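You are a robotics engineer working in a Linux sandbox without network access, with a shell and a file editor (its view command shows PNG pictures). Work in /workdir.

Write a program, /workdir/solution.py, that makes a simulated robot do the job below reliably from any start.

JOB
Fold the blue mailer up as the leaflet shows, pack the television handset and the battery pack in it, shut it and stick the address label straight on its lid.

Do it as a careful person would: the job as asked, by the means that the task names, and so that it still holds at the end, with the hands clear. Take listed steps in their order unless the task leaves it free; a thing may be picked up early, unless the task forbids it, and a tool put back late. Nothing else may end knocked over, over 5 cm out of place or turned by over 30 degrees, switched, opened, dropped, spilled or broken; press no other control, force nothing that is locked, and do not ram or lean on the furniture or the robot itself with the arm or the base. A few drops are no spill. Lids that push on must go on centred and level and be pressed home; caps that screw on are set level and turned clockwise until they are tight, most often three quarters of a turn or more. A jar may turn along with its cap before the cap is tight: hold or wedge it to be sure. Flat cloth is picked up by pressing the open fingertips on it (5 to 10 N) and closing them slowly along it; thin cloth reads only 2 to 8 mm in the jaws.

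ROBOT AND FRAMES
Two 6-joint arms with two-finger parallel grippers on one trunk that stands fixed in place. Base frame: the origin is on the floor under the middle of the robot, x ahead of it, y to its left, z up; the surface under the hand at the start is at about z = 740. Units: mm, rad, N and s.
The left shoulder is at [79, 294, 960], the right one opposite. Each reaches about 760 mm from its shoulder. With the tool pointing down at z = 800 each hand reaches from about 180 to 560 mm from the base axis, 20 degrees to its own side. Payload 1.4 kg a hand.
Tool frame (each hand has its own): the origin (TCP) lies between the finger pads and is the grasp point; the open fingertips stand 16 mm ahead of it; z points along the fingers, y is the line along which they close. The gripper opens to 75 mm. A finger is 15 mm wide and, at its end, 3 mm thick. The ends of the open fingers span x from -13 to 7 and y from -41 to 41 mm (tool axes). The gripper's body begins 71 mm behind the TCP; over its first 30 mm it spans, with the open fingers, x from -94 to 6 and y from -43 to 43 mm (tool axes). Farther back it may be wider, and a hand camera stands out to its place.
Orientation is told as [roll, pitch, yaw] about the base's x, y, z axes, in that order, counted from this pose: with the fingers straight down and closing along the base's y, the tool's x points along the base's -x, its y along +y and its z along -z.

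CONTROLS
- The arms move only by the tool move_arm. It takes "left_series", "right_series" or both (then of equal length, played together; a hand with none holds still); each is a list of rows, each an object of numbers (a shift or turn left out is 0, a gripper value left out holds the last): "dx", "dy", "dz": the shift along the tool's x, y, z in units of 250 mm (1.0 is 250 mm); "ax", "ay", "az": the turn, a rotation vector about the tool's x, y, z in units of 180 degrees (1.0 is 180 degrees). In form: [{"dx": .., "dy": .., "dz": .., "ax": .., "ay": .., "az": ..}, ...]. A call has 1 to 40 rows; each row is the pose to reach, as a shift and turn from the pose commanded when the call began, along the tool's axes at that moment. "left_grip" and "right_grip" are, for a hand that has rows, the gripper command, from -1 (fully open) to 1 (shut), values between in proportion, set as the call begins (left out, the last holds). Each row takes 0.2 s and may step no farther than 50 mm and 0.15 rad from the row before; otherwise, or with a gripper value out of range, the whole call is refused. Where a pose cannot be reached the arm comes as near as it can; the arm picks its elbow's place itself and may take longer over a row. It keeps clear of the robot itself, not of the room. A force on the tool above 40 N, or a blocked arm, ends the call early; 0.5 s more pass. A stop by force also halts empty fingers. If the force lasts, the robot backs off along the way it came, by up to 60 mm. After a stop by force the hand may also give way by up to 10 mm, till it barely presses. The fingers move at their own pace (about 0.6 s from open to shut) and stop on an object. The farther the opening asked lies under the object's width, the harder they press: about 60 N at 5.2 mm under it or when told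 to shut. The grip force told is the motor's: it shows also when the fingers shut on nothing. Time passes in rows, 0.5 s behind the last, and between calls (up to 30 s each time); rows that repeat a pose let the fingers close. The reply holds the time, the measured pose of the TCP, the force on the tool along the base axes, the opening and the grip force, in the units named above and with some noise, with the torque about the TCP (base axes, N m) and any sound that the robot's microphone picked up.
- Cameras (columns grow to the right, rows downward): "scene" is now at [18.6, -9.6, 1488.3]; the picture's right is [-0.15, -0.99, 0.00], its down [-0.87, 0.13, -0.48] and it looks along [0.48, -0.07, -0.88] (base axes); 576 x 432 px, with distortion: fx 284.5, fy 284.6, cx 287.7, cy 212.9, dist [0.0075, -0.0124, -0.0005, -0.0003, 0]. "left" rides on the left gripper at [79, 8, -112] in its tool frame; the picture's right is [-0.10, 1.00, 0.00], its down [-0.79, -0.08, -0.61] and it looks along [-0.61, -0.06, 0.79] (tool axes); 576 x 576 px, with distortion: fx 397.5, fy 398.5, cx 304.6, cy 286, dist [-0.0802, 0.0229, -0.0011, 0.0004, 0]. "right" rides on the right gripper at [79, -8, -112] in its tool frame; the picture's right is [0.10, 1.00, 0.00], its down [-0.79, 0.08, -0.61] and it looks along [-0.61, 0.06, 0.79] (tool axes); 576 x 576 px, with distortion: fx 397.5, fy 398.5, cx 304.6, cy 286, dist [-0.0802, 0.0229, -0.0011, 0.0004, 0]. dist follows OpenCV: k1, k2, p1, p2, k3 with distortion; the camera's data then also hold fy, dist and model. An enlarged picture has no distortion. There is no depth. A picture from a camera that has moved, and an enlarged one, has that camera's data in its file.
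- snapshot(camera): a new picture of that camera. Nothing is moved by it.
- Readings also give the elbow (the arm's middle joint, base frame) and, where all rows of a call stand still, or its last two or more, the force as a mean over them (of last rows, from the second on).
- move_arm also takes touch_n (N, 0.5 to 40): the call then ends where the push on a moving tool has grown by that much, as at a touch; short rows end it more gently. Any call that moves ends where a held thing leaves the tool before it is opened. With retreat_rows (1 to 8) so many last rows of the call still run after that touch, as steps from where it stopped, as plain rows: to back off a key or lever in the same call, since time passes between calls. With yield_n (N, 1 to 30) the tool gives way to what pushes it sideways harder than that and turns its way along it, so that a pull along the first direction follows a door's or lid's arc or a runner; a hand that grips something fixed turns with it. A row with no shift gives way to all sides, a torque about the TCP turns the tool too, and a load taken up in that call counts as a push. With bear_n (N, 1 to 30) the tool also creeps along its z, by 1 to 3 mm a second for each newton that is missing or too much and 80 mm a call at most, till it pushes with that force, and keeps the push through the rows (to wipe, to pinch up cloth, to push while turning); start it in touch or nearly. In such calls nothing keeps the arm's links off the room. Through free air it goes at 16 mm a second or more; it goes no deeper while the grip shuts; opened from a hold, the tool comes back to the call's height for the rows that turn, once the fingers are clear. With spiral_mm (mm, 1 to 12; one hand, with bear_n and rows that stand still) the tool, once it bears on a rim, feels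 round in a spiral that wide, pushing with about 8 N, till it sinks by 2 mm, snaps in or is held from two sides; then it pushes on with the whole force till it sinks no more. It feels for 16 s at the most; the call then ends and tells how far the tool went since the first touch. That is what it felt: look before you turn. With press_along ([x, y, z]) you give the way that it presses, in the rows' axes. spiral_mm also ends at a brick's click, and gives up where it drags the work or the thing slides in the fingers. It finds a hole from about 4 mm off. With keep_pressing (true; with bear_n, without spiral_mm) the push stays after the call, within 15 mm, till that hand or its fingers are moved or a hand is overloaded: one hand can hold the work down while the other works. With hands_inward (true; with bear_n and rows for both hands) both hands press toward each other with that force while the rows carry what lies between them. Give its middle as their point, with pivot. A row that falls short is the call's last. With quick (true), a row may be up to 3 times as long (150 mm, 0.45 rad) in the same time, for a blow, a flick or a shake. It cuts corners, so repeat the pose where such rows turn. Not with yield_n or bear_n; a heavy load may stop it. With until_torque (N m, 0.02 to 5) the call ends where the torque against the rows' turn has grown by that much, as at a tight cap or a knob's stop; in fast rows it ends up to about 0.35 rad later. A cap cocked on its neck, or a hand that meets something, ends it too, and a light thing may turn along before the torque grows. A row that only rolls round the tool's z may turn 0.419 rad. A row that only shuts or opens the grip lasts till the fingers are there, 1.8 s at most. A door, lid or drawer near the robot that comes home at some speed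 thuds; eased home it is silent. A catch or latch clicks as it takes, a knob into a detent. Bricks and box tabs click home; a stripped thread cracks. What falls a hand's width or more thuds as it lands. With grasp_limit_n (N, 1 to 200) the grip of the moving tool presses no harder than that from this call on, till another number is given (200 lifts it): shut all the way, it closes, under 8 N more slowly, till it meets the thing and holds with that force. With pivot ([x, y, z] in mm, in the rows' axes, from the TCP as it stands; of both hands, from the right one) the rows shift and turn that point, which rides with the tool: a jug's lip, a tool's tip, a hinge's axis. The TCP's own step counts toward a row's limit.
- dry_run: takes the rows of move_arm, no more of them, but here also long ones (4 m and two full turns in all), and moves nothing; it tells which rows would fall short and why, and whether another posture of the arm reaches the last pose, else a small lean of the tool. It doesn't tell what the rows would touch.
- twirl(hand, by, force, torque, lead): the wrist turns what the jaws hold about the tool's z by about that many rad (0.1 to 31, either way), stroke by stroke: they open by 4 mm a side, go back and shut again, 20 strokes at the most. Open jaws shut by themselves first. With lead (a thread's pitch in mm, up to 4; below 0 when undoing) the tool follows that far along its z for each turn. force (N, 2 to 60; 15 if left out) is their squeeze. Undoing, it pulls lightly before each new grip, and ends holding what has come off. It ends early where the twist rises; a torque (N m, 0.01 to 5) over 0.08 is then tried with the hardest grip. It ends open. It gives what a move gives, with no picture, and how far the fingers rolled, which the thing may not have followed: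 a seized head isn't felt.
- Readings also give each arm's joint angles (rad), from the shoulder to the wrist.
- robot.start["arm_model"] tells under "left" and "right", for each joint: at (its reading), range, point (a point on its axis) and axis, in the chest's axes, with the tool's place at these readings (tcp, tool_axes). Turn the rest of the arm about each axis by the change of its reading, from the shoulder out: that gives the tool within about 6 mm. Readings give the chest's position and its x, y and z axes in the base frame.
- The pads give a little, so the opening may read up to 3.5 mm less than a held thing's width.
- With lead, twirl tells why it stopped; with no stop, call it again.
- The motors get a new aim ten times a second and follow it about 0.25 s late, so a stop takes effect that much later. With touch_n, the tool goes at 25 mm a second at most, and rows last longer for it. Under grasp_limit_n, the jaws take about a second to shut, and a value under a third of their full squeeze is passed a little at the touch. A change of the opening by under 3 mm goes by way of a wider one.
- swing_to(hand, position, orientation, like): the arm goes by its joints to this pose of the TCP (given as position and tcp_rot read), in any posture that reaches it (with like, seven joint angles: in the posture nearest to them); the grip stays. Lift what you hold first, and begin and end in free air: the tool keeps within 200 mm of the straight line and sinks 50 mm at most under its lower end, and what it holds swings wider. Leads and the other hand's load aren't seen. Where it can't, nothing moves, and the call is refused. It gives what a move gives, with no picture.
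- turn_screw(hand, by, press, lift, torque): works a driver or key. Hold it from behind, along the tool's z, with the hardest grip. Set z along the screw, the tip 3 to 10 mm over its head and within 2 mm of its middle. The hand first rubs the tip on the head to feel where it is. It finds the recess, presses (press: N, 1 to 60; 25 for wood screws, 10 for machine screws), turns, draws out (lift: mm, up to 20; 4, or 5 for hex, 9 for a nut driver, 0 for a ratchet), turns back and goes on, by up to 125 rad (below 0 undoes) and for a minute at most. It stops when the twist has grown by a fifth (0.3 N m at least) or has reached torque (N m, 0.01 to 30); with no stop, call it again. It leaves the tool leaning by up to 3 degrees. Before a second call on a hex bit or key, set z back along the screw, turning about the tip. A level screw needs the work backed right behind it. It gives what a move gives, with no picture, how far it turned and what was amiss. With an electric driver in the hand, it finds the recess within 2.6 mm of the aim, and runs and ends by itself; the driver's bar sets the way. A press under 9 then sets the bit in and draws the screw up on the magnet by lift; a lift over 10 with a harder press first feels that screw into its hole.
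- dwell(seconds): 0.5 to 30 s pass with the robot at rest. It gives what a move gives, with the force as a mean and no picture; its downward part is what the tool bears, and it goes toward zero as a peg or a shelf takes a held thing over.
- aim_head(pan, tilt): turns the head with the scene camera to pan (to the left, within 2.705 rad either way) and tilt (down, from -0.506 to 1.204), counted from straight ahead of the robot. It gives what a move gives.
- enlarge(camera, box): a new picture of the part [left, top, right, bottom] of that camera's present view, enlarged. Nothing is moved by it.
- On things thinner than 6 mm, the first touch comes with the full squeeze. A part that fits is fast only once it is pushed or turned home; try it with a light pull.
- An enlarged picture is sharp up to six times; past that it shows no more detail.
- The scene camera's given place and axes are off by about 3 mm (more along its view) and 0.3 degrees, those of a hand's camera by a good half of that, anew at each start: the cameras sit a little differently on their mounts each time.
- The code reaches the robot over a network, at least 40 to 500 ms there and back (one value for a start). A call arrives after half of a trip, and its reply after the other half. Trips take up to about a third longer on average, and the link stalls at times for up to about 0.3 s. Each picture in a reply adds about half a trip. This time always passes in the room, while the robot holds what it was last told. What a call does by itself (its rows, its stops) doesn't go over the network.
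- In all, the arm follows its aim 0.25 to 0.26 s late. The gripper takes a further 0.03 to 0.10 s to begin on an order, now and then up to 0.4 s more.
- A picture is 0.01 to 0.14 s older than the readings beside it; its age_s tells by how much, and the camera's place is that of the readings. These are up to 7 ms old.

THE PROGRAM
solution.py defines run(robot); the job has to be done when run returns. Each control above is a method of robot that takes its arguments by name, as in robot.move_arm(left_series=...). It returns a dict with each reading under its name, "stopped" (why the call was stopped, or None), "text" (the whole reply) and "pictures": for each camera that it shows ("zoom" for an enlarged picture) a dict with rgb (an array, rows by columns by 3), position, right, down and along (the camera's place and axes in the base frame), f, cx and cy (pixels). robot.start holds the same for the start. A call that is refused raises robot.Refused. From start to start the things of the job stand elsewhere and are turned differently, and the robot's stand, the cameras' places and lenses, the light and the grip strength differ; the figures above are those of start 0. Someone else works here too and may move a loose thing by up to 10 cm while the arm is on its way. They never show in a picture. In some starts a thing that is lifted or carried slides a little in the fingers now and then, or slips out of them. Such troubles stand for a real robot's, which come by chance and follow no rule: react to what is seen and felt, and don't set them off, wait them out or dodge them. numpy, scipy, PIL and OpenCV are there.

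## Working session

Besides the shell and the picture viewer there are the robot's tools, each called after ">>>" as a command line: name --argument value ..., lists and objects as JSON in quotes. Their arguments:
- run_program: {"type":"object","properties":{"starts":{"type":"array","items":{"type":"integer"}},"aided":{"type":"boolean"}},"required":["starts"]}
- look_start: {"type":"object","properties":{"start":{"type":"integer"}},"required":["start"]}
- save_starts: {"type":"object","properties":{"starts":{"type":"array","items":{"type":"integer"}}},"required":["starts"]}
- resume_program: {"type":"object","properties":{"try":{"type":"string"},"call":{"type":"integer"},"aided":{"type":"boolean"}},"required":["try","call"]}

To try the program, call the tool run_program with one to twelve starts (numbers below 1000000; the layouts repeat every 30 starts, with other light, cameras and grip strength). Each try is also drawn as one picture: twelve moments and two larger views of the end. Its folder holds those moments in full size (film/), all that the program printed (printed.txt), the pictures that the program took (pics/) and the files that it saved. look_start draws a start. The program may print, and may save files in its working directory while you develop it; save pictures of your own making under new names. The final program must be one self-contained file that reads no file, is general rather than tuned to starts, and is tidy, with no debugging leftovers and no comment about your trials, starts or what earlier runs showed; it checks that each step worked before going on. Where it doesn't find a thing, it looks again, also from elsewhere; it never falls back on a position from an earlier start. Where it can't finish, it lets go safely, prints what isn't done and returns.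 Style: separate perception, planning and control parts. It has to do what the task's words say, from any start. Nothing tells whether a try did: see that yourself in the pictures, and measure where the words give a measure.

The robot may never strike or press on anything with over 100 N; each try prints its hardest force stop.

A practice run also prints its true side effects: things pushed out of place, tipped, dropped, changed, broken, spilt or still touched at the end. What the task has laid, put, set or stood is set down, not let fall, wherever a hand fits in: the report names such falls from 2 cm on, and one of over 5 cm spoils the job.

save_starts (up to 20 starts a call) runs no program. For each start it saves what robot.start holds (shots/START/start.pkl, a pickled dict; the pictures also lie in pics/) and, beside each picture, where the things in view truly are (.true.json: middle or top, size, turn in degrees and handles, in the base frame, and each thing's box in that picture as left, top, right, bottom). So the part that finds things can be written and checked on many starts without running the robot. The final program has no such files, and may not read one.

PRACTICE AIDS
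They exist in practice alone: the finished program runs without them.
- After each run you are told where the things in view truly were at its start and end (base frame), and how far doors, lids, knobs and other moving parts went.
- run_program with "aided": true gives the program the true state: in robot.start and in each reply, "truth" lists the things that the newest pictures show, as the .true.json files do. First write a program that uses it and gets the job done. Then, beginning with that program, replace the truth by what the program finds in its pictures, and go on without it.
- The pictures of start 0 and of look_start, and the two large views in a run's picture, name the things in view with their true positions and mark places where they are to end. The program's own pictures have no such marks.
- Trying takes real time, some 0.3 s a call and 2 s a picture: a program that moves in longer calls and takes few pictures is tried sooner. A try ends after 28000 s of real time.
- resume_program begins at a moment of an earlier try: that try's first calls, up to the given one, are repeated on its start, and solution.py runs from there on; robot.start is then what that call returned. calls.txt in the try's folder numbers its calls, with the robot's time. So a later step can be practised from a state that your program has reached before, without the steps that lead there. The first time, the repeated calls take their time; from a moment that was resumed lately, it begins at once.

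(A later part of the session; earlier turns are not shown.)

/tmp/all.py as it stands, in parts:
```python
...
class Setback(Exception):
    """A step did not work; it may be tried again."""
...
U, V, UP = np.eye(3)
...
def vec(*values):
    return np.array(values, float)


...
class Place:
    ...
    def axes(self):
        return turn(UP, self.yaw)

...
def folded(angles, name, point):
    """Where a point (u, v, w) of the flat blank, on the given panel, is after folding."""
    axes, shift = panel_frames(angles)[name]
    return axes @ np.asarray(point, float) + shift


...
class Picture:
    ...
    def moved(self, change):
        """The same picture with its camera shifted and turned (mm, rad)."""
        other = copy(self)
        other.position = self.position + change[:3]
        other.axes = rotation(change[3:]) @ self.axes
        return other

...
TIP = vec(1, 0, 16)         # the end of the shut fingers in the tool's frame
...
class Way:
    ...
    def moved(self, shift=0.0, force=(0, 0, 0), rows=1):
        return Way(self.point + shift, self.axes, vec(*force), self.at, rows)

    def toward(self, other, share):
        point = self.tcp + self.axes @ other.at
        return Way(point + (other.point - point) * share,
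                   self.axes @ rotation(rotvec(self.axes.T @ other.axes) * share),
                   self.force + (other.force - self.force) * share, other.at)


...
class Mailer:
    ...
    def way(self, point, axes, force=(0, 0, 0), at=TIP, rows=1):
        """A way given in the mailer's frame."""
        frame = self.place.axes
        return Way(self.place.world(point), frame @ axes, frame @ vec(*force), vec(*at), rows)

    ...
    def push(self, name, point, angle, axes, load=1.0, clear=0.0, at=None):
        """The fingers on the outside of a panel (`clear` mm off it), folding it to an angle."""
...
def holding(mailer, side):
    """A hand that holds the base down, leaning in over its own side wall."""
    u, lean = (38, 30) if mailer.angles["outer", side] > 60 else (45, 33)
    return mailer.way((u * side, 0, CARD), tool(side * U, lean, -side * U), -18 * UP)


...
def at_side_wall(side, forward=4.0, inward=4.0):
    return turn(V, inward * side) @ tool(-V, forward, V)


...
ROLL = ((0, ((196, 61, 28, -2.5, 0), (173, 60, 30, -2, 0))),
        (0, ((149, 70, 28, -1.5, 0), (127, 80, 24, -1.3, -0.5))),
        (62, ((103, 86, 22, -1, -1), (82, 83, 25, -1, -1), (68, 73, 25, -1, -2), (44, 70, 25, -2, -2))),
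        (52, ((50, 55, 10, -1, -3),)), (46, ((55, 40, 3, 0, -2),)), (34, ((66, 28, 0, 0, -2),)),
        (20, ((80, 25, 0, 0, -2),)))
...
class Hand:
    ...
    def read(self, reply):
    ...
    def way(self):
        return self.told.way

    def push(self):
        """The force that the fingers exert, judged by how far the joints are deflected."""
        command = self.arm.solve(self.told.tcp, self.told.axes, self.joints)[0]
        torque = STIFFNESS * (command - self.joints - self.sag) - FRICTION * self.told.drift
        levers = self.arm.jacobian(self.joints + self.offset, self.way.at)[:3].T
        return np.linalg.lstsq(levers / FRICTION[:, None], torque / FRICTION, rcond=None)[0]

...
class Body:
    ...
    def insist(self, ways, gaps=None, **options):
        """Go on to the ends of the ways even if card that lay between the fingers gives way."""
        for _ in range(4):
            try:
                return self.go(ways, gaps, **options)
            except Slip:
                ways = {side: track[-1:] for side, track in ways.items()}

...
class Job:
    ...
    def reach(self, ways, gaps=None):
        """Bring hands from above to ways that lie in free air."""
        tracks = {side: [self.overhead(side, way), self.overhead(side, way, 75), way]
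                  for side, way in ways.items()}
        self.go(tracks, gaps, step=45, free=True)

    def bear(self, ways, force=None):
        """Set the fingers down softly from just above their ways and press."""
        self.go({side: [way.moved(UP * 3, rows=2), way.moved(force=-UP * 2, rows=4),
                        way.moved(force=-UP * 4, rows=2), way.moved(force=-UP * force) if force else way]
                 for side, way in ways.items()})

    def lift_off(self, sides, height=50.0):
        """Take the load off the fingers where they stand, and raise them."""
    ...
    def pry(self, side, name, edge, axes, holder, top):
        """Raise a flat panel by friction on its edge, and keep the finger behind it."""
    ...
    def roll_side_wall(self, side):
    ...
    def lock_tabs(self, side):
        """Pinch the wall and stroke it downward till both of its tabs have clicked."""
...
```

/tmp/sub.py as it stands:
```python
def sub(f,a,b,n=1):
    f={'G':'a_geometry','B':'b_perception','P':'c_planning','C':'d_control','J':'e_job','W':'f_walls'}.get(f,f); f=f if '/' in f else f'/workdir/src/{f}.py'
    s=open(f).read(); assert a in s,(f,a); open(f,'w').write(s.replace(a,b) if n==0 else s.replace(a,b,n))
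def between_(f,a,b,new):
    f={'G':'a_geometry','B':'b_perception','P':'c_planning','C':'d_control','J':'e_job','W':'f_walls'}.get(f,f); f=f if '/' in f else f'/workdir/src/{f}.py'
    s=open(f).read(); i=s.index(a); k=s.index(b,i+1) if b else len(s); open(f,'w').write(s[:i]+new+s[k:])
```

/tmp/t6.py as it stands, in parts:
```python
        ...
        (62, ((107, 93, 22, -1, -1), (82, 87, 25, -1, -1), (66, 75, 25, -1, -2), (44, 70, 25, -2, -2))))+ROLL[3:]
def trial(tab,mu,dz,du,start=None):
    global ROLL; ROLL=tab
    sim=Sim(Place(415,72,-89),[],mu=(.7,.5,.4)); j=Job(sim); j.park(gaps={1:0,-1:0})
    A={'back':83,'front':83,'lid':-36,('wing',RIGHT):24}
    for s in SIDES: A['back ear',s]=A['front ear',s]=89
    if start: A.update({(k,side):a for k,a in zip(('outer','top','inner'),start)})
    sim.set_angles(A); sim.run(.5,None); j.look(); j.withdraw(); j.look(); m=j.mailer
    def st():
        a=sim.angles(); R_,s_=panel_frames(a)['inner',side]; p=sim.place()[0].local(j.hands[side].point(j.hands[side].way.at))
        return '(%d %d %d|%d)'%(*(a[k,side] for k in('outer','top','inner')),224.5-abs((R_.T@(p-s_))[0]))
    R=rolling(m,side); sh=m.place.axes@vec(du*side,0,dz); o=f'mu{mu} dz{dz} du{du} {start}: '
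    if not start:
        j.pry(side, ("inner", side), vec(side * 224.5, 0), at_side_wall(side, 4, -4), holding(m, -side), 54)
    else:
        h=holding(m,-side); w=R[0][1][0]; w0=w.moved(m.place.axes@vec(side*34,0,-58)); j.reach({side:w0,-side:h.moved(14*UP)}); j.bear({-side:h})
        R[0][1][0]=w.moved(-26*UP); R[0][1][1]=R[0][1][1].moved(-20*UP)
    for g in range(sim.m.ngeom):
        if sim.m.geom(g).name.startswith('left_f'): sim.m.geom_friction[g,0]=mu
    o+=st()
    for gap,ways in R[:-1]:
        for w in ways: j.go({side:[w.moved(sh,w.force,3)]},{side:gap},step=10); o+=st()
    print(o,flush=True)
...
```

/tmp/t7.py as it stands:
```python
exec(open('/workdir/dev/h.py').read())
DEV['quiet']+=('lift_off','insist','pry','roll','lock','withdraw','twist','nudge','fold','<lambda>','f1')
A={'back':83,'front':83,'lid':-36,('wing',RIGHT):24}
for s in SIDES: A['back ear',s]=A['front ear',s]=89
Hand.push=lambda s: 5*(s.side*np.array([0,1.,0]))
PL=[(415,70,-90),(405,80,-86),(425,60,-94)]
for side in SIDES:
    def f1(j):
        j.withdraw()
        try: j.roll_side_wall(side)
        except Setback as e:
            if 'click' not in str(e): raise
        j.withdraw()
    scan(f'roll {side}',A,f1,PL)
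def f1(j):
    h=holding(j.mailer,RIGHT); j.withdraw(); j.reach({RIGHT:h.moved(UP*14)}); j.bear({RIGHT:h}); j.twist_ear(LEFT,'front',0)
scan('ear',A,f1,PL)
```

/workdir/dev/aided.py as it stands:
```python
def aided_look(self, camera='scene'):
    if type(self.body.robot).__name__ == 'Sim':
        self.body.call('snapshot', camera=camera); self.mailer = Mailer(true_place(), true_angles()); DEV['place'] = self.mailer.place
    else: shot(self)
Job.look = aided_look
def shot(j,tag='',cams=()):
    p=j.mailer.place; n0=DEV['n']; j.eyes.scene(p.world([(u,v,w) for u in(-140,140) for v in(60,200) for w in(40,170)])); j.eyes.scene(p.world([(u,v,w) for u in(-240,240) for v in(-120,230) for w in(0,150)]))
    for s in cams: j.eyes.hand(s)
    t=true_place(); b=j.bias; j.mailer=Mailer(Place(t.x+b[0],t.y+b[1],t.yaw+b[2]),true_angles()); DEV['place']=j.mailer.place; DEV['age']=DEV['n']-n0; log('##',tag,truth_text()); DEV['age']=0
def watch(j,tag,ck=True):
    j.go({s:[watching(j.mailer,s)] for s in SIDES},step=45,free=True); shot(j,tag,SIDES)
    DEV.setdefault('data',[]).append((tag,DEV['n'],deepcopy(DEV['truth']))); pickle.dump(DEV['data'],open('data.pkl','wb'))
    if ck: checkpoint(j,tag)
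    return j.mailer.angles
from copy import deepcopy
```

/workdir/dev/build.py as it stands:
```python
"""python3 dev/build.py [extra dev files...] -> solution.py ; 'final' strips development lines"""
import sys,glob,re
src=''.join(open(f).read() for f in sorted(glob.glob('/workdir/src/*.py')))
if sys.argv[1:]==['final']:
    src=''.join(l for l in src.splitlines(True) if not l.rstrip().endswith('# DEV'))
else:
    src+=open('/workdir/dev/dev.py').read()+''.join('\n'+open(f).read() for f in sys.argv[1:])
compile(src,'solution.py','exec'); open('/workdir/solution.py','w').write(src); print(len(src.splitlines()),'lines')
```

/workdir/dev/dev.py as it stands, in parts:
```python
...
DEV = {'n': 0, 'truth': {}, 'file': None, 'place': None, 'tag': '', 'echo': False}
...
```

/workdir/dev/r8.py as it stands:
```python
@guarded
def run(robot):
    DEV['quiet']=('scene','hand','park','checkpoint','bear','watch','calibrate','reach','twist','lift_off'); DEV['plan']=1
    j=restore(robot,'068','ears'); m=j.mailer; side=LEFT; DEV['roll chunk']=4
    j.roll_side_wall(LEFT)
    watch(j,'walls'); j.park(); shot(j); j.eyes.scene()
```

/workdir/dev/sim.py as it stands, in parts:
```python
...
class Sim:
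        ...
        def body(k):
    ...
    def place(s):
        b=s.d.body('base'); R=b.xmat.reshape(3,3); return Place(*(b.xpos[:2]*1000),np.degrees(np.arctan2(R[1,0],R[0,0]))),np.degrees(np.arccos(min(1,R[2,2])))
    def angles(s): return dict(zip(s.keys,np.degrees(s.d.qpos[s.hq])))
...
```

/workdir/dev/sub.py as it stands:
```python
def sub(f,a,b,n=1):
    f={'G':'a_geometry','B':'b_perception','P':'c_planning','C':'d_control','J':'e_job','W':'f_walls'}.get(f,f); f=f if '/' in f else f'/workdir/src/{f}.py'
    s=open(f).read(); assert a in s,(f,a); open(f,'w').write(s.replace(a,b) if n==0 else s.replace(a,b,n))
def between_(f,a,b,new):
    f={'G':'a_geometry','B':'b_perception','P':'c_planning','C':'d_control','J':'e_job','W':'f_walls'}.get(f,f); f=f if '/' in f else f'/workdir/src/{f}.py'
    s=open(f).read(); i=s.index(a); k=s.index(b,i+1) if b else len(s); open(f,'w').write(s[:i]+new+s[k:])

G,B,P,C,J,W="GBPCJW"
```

```bash
cd /workdir; python3 - <<'E'
s=open('/tmp/t6.py').read()
a=s.index('NEW=('); b=s.index('def trial')
s=s[:a]+'''NEW=((0, ((199, 56, 18, -3, 0), (190, 42, 38, -2.5, 0), (176, 22, 43, -2.5, 0), (163, 12, 43, -3, 0))),
        (0, ((152, 34, 38, -2, 1), (135, 54, 32, -2, 1), (113, 69, 26, -2, 0))),
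        (62, ((92, 78, 22, -2, 0), (70, 74, 25, -1, -2), (44, 70, 25, -2, -2))))+ROLL[3:]
'''+s[b:]
s=s.replace("w0=w.moved(m.place.axes@vec(side*34,0,-58))","w0=m.way((side*232,0,10),R[0][1][2].axes.copy()); w0.axes=R[0][1][2].axes").replace("R[0][1][0]=w.moved(-26*UP); R[0][1][1]=R[0][1][1].moved(-20*UP)","R[0][1][:3]=[w0.toward(R[0][1][3],.6)]")
open('/tmp/t6.py','w').write(s)
E
(python3 /tmp/t6.py "[(NEW,.45,0,0),(NEW,.45,5,0),(NEW,.45,-5,0),(NEW,.45,0,0,(4,10,7)),(NEW,.45,0,0,(4,44,10)),(NEW,.45,0,0,(3,3,29))]" & python3 /tmp/t6.py "[(NEW,.3,0,0),(NEW,.65,0,0),(NEW,.45,4,4),(NEW,.45,-4,-4),(NEW,.45,0,0,(18,10,6)),(NEW,.45,0,0,(45,35,10))]"; wait) 2>&1 | cut -c1-250
```

```text
mu0.45 dz0 du0 None: (11 25 31|5)(8 23 30|3)(6 23 31|16)(10 20 26|44)(15 20 24|67)(39 11 14|65)(61 9 12|60)(80 12 15|52)(88 19 24|36)(92 35 32|35)(91 48 35|8)(90 66 35|13)(87 86 36|13)(89 91 51|17)
mu0.3 dz0 du0 None: (11 25 31|5)(9 23 30|4)(5 24 31|16)(10 20 26|45)(17 19 24|68)(39 11 14|64)(61 9 12|60)(80 13 16|52)(89 18 23|37)(92 35 32|35)(91 48 35|8)(90 66 35|13)(86 86 36|13)(89 90 52|17)
mu0.45 dz5 du0 None: (11 25 31|5)(9 23 30|0)(9 23 29|16)(12 20 25|42)(19 18 22|64)(41 10 13|61)(62 11 14|54)(78 15 19|46)(83 22 27|29)(91 28 33|29)(91 43 35|7)(90 60 35|13)(87 81 36|15)(89 91 44|21)
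mu0.65 dz0 du0 None: (11 25 31|5)(7 24 31|3)(5 24 31|16)(9 21 27|43)(13 21 25|64)(39 12 14|64)(61 9 12|60)(80 12 15|53)(88 19 24|36)(92 35 32|35)(91 48 34|8)(91 66 35|13)(89 85 35|15)(89 93 48|18)
mu0.45 dz4 du4 None: (11 25 31|5)(0 7 12|13)(0 7 12|22)(0 7 12|41)(0 7 12|60)(0 7 12|60)(0 7 12|71)(0 7 12|87)(0 7 12|102)(0 7 12|120)(0 7 12|149)(0 7 12|146)(0 7 12|143)(0 7 12|137)
mu0.45 dz-5 du0 None: (11 25 31|5)(8 23 30|7)(2 25 33|16)(9 21 27|47)(14 21 25|70)(37 12 15|68)(59 8 12|64)(80 10 13|59)(91 19 23|42)(92 43 31|38)(91 53 35|9)(90 72 35|12)(89 87 37|12)(89 93 53|13)
mu0.45 dz0 du0 (4, 10, 7): (3 9 6|-3)(11 18 14|43)(20 23 16|68)(40 15 9|65)(62 12 6|59)(80 15 9|52)(90 22 15|37)(92 43 22|36)(91 57 24|8)(91 75 24|14)(89 89 28|15)(89 94 46|18)
mu0.45 dz-4 du-4 None: (11 25 31|5)(8 25 32|9)(10 21 27|24)(11 21 26|50)(17 20 24|73)(41 11 13|70)(63 8 12|65)(84 10 13|58)(91 21 25|38)(92 44 32|32)(91 53 35|9)(91 71 35|13)(89 86 38|12)(90 91 54|13)
mu0.45 dz0 du0 (4, 44, 10): (3 43 9|23)(3 43 9|41)(7 63 11|57)(27 63 12|57)(46 67 17|45)(36 81 24|7)(24 68 18|-13)(23 93 26|-29)(21 112 29|-54)(17 113 28|-50)(14 119 28|-41)(11 127 30|-30)
mu0.45 dz0 du0 (18, 10, 6): (17 9 5|8)(19 11 7|46)(28 17 11|72)(41 15 8|65)(62 12 5|59)(80 15 8|52)(90 22 13|38)(92 44 20|37)(91 58 22|8)(91 77 22|14)(89 90 28|15)(90 95 45|18)
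mu0.45 dz0 du0 (3, 3, 29): (2 2 28|2)(5 6 36|40)(18 7 34|66)(40 5 29|65)(62 4 29|60)(79 8 35|51)(76 16 55|24)(85 19 61|23)(91 20 65|5)(90 36 69|10)(86 54 72|10)(88 66 76|15)
mu0.45 dz0 du0 (45, 35, 10): (44 34 9|99)(44 34 9|90)(44 34 9|88)(46 35 10|66)(63 37 10|58)(73 46 14|46)(67 60 21|17)(75 67 24|16)(90 62 22|9)(89 75 27|13)(90 88 30|15)(90 94 47|18)
```

```bash
cd /workdir; python3 - <<'E'
s=open('/tmp/t6.py').read()
a=s.index('NEW=('); b=s.index('def trial')
s=s[:a]+'''NEW=((0, ((196, 54, 18, -3, 0), (188, 40, 38, -2.5, 0), (175, 21, 43, -2.5, 0), (161, 12, 43, -3, 0))),
        (0, ((150, 28, 40, -1.5, 1.5), (132, 44, 35, -2, 1), (103, 52, 28, -3, 0), (99, 73, 25, -2, 0))),
        (56, ((74, 74, 25, -1, -2), (50, 66, 25, -2, -2))),(50, ((52, 53, 10, -1, -3),)))+ROLL[4:]
'''+s[b:]
open('/tmp/t6.py','w').write(s)
E
(python3 /tmp/t6.py "[(NEW,.45,0,0),(NEW,.45,5,0),(NEW,.45,-5,0),(NEW,.45,0,0,(4,10,7)),(NEW,.45,0,0,(4,44,10)),(NEW,.45,0,0,(3,3,29))]" & python3 /tmp/t6.py "[(NEW,.65,0,0),(NEW,.45,4,4),(NEW,.45,-4,-4),(NEW,.45,0,0,(6,87,5)),(NEW,.45,0,0,(45,35,10)),(NEW,.45,0,0,(51,51,60))]"; wait) 2>&1 | cut -c1-250
```

```text
mu0.45 dz0 du0 None: (11 25 31|5)(8 24 32|7)(10 21 27|22)(10 20 26|46)(19 19 23|68)(37 12 14|68)(60 7 12|69)(91 7 13|71)(89 13 17|47)(91 31 33|31)(91 51 35|14)(91 69 35|15)(87 86 36|13)(89 91 51|17)
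mu0.65 dz0 du0 None: (11 25 31|5)(7 25 32|6)(8 22 28|20)(10 21 27|45)(15 21 24|64)(35 13 15|66)(60 7 12|68)(91 7 13|70)(89 13 17|48)(90 31 33|30)(91 51 35|14)(91 68 35|15)(89 84 35|15)(89 92 48|18)
mu0.45 dz5 du0 None: (11 25 31|5)(9 24 32|3)(7 24 31|16)(12 20 25|44)(21 17 21|66)(39 11 13|65)(62 7 12|65)(91 8 13|66)(86 15 19|41)(91 27 32|30)(91 46 35|13)(91 63 35|15)(88 80 36|15)(89 91 44|21)
mu0.45 dz4 du4 None: (11 25 31|5)(8 23 30|2)(7 22 29|16)(10 20 26|41)(17 19 23|61)(35 12 15|62)(58 7 12|63)(89 8 13|66)(84 14 18|42)(91 26 31|33)(91 47 34|15)(88 66 35|15)(85 83 36|16)(88 91 47|20)
mu0.45 dz-4 du-4 None: (11 25 31|5)(9 26 33|13)(11 21 27|30)(12 20 26|53)(20 18 22|74)(39 11 14|74)(61 7 12|74)(91 7 13|75)(91 12 14|57)(91 39 33|31)(91 56 35|14)(91 73 35|14)(89 87 37|12)(90 92 53|13)
mu0.45 dz-5 du0 None: (11 25 31|5)(8 24 31|11)(9 20 27|27)(9 21 27|50)(16 20 24|70)(34 13 16|70)(58 7 12|73)(91 7 13|76)(90 11 14|56)(91 38 33|33)(91 56 35|15)(90 75 35|14)(90 87 37|12)(89 93 52|13)
mu0.45 dz0 du0 (6, 87, 5): (5 87 5|73)(5 87 5|57)(5 111 8|51)(6 107 8|31)(7 114 10|6)(5 88 5|0)(5 87 5|-17)(5 87 5|-11)(5 87 5|-7)(5 87 5|8)(5 87 5|20)(5 87 5|33)
mu0.45 dz0 du0 (4, 10, 7): (3 9 6|-3)(11 19 14|45)(22 23 15|70)(38 16 9|69)(60 10 6|69)(91 10 7|71)(89 16 10|47)(91 39 23|32)(91 60 24|14)(91 78 24|16)(89 90 27|15)(90 95 44|18)
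mu0.45 dz0 du0 (45, 35, 10): (44 34 9|99)(44 34 9|90)(44 34 9|88)(44 34 9|70)(65 35 10|70)(91 35 10|70)(77 49 15|36)(69 70 25|11)(91 65 23|15)(90 77 27|15)(90 88 30|15)(90 94 46|18)
mu0.45 dz0 du0 (4, 44, 10): (3 43 9|23)(3 43 9|42)(7 65 11|57)(23 61 11|59)(51 66 10|59)(91 57 10|58)(67 63 17|26)(47 82 17|-3)(46 105 8|-4)(52 99 14|-1)(39 102 17|1)(31 105 17|3)
mu0.45 dz0 du0 (51, 51, 60): (50 51 60|163)(50 51 60|113)(50 51 60|81)(50 51 60|68)(66 51 60|63)(91 51 60|63)(51 51 60|7)(38 61 62|-20)(35 79 45|-21)(37 66 58|-19)(32 67 58|-14)(26 72 88|-23)
mu0.45 dz0 du0 (3, 3, 29): (2 2 28|2)(6 6 37|41)(20 7 33|68)(37 5 29|68)(61 4 29|68)(91 3 29|70)(87 8 37|45)(83 19 62|21)(91 22 66|12)(90 38 69|12)(86 53 72|10)(89 66 77|15)
```

```bash
cd /workdir; cat > /tmp/e.py <<'E'
exec(open('/workdir/dev/sub.py').read())
between_(P,"# The opening, and for each way","def pinching",'''# Strokes that roll a side wall: the opening, and for each way the inner fingertip's u and w,
# the hand's lean and the push's u and w.
WEDGE = (0, ((196, 54, 18, -3, 0), (188, 40, 38, -2.5, 0), (175, 21, 43, -2.5, 0), (161, 12, 43, -3, 0)))
LIFT = (0, ((150, 28, 40, -1.5, 1.5), (132, 44, 35, -2, 1), (103, 52, 28, -3, 0), (99, 73, 25, -2, 0)))
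STRADDLE = (56, ((110, 105, 25, 0, 0), (96, 84, 25, 0, 0)))
TUCK = ((56, ((74, 74, 25, -1, -2), (50, 66, 25, -2, -2))), (50, ((52, 53, 10, -1, -3),)),
        (45, ((55, 40, 3, 0, -2),)), (34, ((66, 28, 0, 0, -2),)), (20, ((80, 25, 0, 0, -2),)))


def rolling(mailer, side, stroke):
    gap, ways = stroke
    return [mailer.way((side * u, 0, w), at_side_wall(side, np.interp(u, (111, 186), (13, 4)), lean),
                       (side * out, 0, up), TIP + vec(0, side * (gap / 2 + 1), 0), 3)
            for u, w, lean, out, up in ways]


''')
between_(W,"    def roll_side_wall","    def lock_tabs",'''    def roll_side_wall(self, side):
        mailer, holder = self.mailer, holding(self.mailer, -side)
        inner, edge, upright = ("inner", side), vec(side * 224.5, 0), at_side_wall(side, 4, -4)
        u, _, w = np.abs(folded(mailer.angles, inner, (*edge, 0)))
        creased = mailer.angles["outer", side] > 35 and mailer.angles["top", side] + mailer.angles[inner] > 50
        strokes = (STRADDLE, *TUCK) if creased else (WEDGE, LIFT, *TUCK)
        if w < 13:
            self.pry(side, inner, edge, upright, holder, 54)
        else:
            first = rolling(mailer, side, strokes[0])[0].moved()
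            if u > 185 and not creased:
                first = mailer.way((side * (u + 12), 0, np.clip(w - 12, 4, 50)), upright)
            self.reach({side: first, -side: holder.moved(UP * 14)}, {side: strokes[0][0], -side: 0})
            self.bear({-side: holder})
        for stroke in strokes:
            DEV["chunk"] = DEV.get("roll chunk", 40)  # DEV
            self.body.insist({side: rolling(mailer, side, stroke)}, {side: stroke[0]}, step=10)
            if stroke is WEDGE and u > 185 and self.hands[side].push() @ mailer.place.axes @ U * side > -0.8:
                raise Setback("a side wall slipped off the finger")
        locked = self.lock_tabs(side)
        self.lift_off([side], 100)
        self.lift_off([-side], 80)
        if not locked:
            raise Setback("a side wall's tabs did not click home")

''')
E
python3 /tmp/e.py; python3 /tmp/t7.py 2>&1 | head -2;  python3 dev/build.py dev/aided.py dev/r8.py
```

```text
roll 1 (415, 70, -90):   | (405, 80, -86):   | (425, 60, -94):  
roll -1 (415, 70, -90):  arms=-2 4[-118,0,-165]>2[-173,-79,-72] | (405, 80, -86):  arms=7 4[-118,0,-165]>2[-173,-79,-72] | (425, 60, -94):  arms=-7 4[-118,0,-165]>2[-173,-79,-72]
1607 lines
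```

>>> resume_program --try "068_start19" --call 260 --aided true

```text
start 19: the program ran to its end; ended at 676 s after 36 calls; force stops 0; side effects: none; picture: runs/073_start19/film.png
truly, at the start (base frame, mm): blue mailer middle [344.0, -33.0, 741.0], turned -100.0 degrees; television handset middle [586.0, 404.0, 749.0], turned -23.0 degrees; blue mailer inside top [348.0, -34.0, 743.0], turned -100.0 degrees; battery pack middle [577.0, 236.0, 748.0], turned 178.0 degrees; address label middle [426.0, -299.0, 815.0], turned -80.0 degrees; blue mailer right outer wall middle [321.0, -160.0, 741.0], turned to -0.0 degrees (shut 90.0, open 0.0); blue mailer right front ear middle [241.0, -135.0, 741.0], turned to -0.0 degrees (shut 90.0, open 0.0); blue mailer right wall top middle [315.0, -193.0, 741.0], turned to 0.0 degrees (shut 90.0, open 0.0); blue mailer front wall middle [261.0, -18.0, 741.0], turned to -0.0 degrees (shut 90.0, open 0.0); blue mailer right back ear middle [405.0, -165.0, 741.0], turned to 0.0 degrees (shut 90.0, open 0.0); blue mailer right inner wall middle [310.0, -226.0, 741.0], turned to 0.0 degrees (shut 90.0, open 0.0); blue mailer back wall middle [427.0, -48.0, 741.0], turned to -0.0 degrees (shut 90.0, open 0.0); blue mailer left front ear middle [283.0, 98.0, 741.0], turned to -0.0 degrees (shut 90.0, open 0.0); blue mailer left inner wall middle [379.0, 160.0, 741.0], turned to 0.0 degrees (shut 90.0, open 0.0); blue mailer left wall top middle [373.0, 127.0, 741.0], turned to 0.0 degrees (shut 90.0, open 0.0); blue mailer left outer wall middle [367.0, 94.0, 741.0], turned to -0.0 degrees (shut 90.0, open 0.0)
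truly, at the end (base frame, mm): blue mailer middle [414.0, 72.0, 741.0], turned -85.0 degrees; television handset middle [586.0, 404.0, 749.0], turned -23.0 degrees; blue mailer inside top [418.0, 72.0, 743.0], turned -85.0 degrees; battery pack middle [577.0, 236.0, 748.0], turned 178.0 degrees; address label middle [426.0, -299.0, 815.0], turned -80.0 degrees; blue mailer left wall top middle [406.0, 167.0, 803.0], turned to 80.1 degrees (shut 90.0, open 0.0); blue mailer left front ear middle [373.0, 164.0, 773.0], turned to 89.4 degrees (shut 90.0, open 0.0); label feeder middle [465.0, -292.0, 777.0], turned -80.0 degrees; blue mailer left outer wall middle [406.0, 170.0, 772.0], turned to 89.6 degrees (shut 90.0, open 0.0); blue mailer left inner wall middle [406.0, 163.0, 774.0], turned to 99.1 degrees (shut 90.0, open 0.0); blue mailer left lid wing middle [502.0, 189.0, 839.0], turned to -1.1 degrees (shut 90.0, open 0.0); blue mailer front wall middle [357.0, 67.0, 772.0], turned to 84.3 degrees (shut 90.0, open 0.0); blue mailer lid middle [511.0, 80.0, 839.0], turned to -38.7 degrees (shut 90.0, open 0.0); blue mailer right wall top middle [422.0, -23.0, 803.0], turned to 83.9 degrees (shut 90.0, open 0.0); blue mailer right front ear middle [388.0, -26.0, 773.0], turned to 89.4 degrees (shut 90.0, open 0.0); blue mailer back wall middle [471.0, 77.0, 772.0], turned to 84.0 degrees (shut 90.0, open 0.0)
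truly, parts that move: blue mailer right outer wall turns from 90 (shut) to 0 (open) degrees: -0 at the start, -0 to 89.5 on the way, 89.5 at the end; blue mailer right front ear turns from 90 (shut) to 0 (open) degrees: -0 at the start, -0 to 89.4 on the way, 89.4 at the end; blue mailer right wall top turns from 90 (shut) to 0 (open) degrees: 0 at the start, 0 to 84 on the way, 83.9 at the end; blue mailer front wall turns from 90 (shut) to 0 (open) degrees: -0 at the start, -0 to 84.4 on the way, 84.3 at the end; blue mailer right back ear turns from 90 (shut) to 0 (open) degrees: 0 at the start, 0 to 89.4 on the way, 89.4 at the end; blue mailer right inner wall turns from 90 (shut) to 0 (open) degrees: 0 at the start, 0 to 95.4 on the way, 95.4 at the end; blue mailer back wall turns from 90 (shut) to 0 (open) degrees: -0 at the start, -0 to 84 on the way, 84 at the end; blue mailer left front ear turns from 90 (shut) to 0 (open) degrees: -0 at the start, -0 to 92.4 on the way, 89.4 at the end
ck walls 292
```

```bash
cd /workdir; cut -c1-200 runs/073*/log.txt
```

```text
restored right [0.5 0.7 1.2]
restored left [ 0.6  0.  -0.4]
[264] pry<roll_side_wall t=622 |r[37 -5  0] P[ -4.6   0.  -18.7] g0 plan[38  0  2][ -5   0 -20] |l[-224   -3   -4] P[ 8.5  0.2 -1.8] g0 plan[-227    0    0][10  0 -4] box(414,72,-85,t0) F=84 B=83 Rfe=
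[265] pry<roll_side_wall t=627 |r[39 -5  0] P[ -1.4  -0.1 -18.7] g0 plan[38  0  2][ -2   0 -20] |l[-197   -2   63] P[ 2.4  0.3 -1. ] g0 plan[-202    0   64][ 3  0 -1] Lo=12 Lt=27 Li=18
[266] insist<roll_side_wall t=629 |l[-195   -2   56] P[ 2.8  0.5 -0.4] g0 plan[-197    0   54][3 0 0] Lo=4 Lt=37 Li=20
[267] insist<roll_side_wall t=630 |l[-182   -2   34] P[ 2.1 -0.  -0.8] g0 plan[-184    0   33][2 0 0] Lo=8 Lt=36 Li=16
[268] insist<roll_side_wall t=632 |l[-166   -1   17] P[ 3.6  0.4 -1.4] g0 plan[-166    0   14][3 0 0] Lo=12 Li=14
[269] insist<roll_side_wall t=633 |l[-165   -1   11] P[ 5.  -0.2 -2. ] g0 plan[-162    0   11][3 0 0] Lo=9 Lt=40 Li=15
[270] insist<roll_side_wall t=635 |l[-156    0   34] P[ 7.2  1.  -3.5] g0 plan[-145    0   33][2 0 1] Lo=30 Lt=32 Li=8
[271] insist<roll_side_wall t=636 |l[-106    1   64] P[ 2.2  1.3 -4.6] g0 plan[-118    0   47][2 0 0] Lbe=88 Lo=83 Lt=24
[272] insist<roll_side_wall t=638 |l[-96   1  67] P[ 0.9 -0.4  0.1] g0 plan[-101    0   66][2 0 0] Lfe=92 Lbe=92 Lo=91 Lt=21
[273] insist<roll_side_wall t=639 |l[-94   1  76] P[ 0.6 -0.1  0.3] g0 plan[-100    0   73][2 0 0] Lfe=90 Lbe=89 Lo=89
[274] insist<roll_side_wall t=640 |l[-92   2  58] P[ 1.8 -0.1 -3.3] g56 plan[-92   0  59][ 1  0 -2] Lfe=91 Lbe=91 Lo=90 Lt=58 Li=18
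[275] insist<roll_side_wall t=642 |l[-73   2  53] P[ 1.3  0.2 -1.9] g57 plan[-76   0  54][ 2  0 -2] Lt=71 Li=16
[276] insist<roll_side_wall t=644 |l[-76   1  47] P[ 0.5 -0.2 -2.8] g50 plan[-78   0  48][ 1  0 -3] Lt=86 Li=18
[277] insist<roll_side_wall t=645 |l[-77   2  39] P[-0.1  0.1 -2.6] g46 plan[-78   0  39][ 0  0 -2] Lfe=90 Lbe=90 Lt=90 Li=31
[278] insist<roll_side_wall t=647 |l[-83   2  27] P[-0.1 -0.1 -1.6] g32 plan[-84   0  28][ 0  0 -2] Lt=91 Li=55
[279] insist<roll_side_wall t=649 |l[-90   2  26] P[ 0.3  0.3 -2.8] g21 plan[-91   0  25][ 0  0 -2] Li=72
[280] insist<lock_tabs t=650 |l[-93   2  27] P[-0.3 -0.5 -2.7] g11 plan[-95  -4  24][ 0  0 -2] Lt=70 Li=106
[281] insist<lock_tabs t=653 |l[-95   1  26] P[-0.1 -0.6 -4.5] g9 plan[-95  -4  24][ 0  0 -4] Li=110
[282] insist<lock_tabs t=657 |l[-95   0  22] P[  1.3   2.1 -24.6] g9 plan[-95  -4   5][  0   0 -14]
      > heard: click, click Lt=80 Li=100
[283] insist<lock_tabs t=658 |l[-95   2  24] P[  1.2   1.9 -11. ] g9 plan[-95  -4   7][0 0 0]
[284] insist<lock_tabs t=660 |l[-95   2  25] P[  1.3   1.9 -11.5] g22 plan[-95  -4   7][0 0 0] Lfe=89 Lbe=89 Li=99
## walls box(414,72,-85,t0) F=84? B=84? L=-39? Rfe=89 Rbe=89? Rw=25 Ro=90 Rt=84 Ri=95 Lfe=89 Lbe=89? Lo=90 Lt=80 Li=99
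=== checkpoint walls at call 292
##  box(414,72,-85,t0) F=84 B=84? L=-39 Rfe=89 Rbe=89? Rw=25? Ro=90? Rt=84 Ri=95? Lfe=89 Lbe=89 Lo=90 Lt=80 Li=99
real time 157
```

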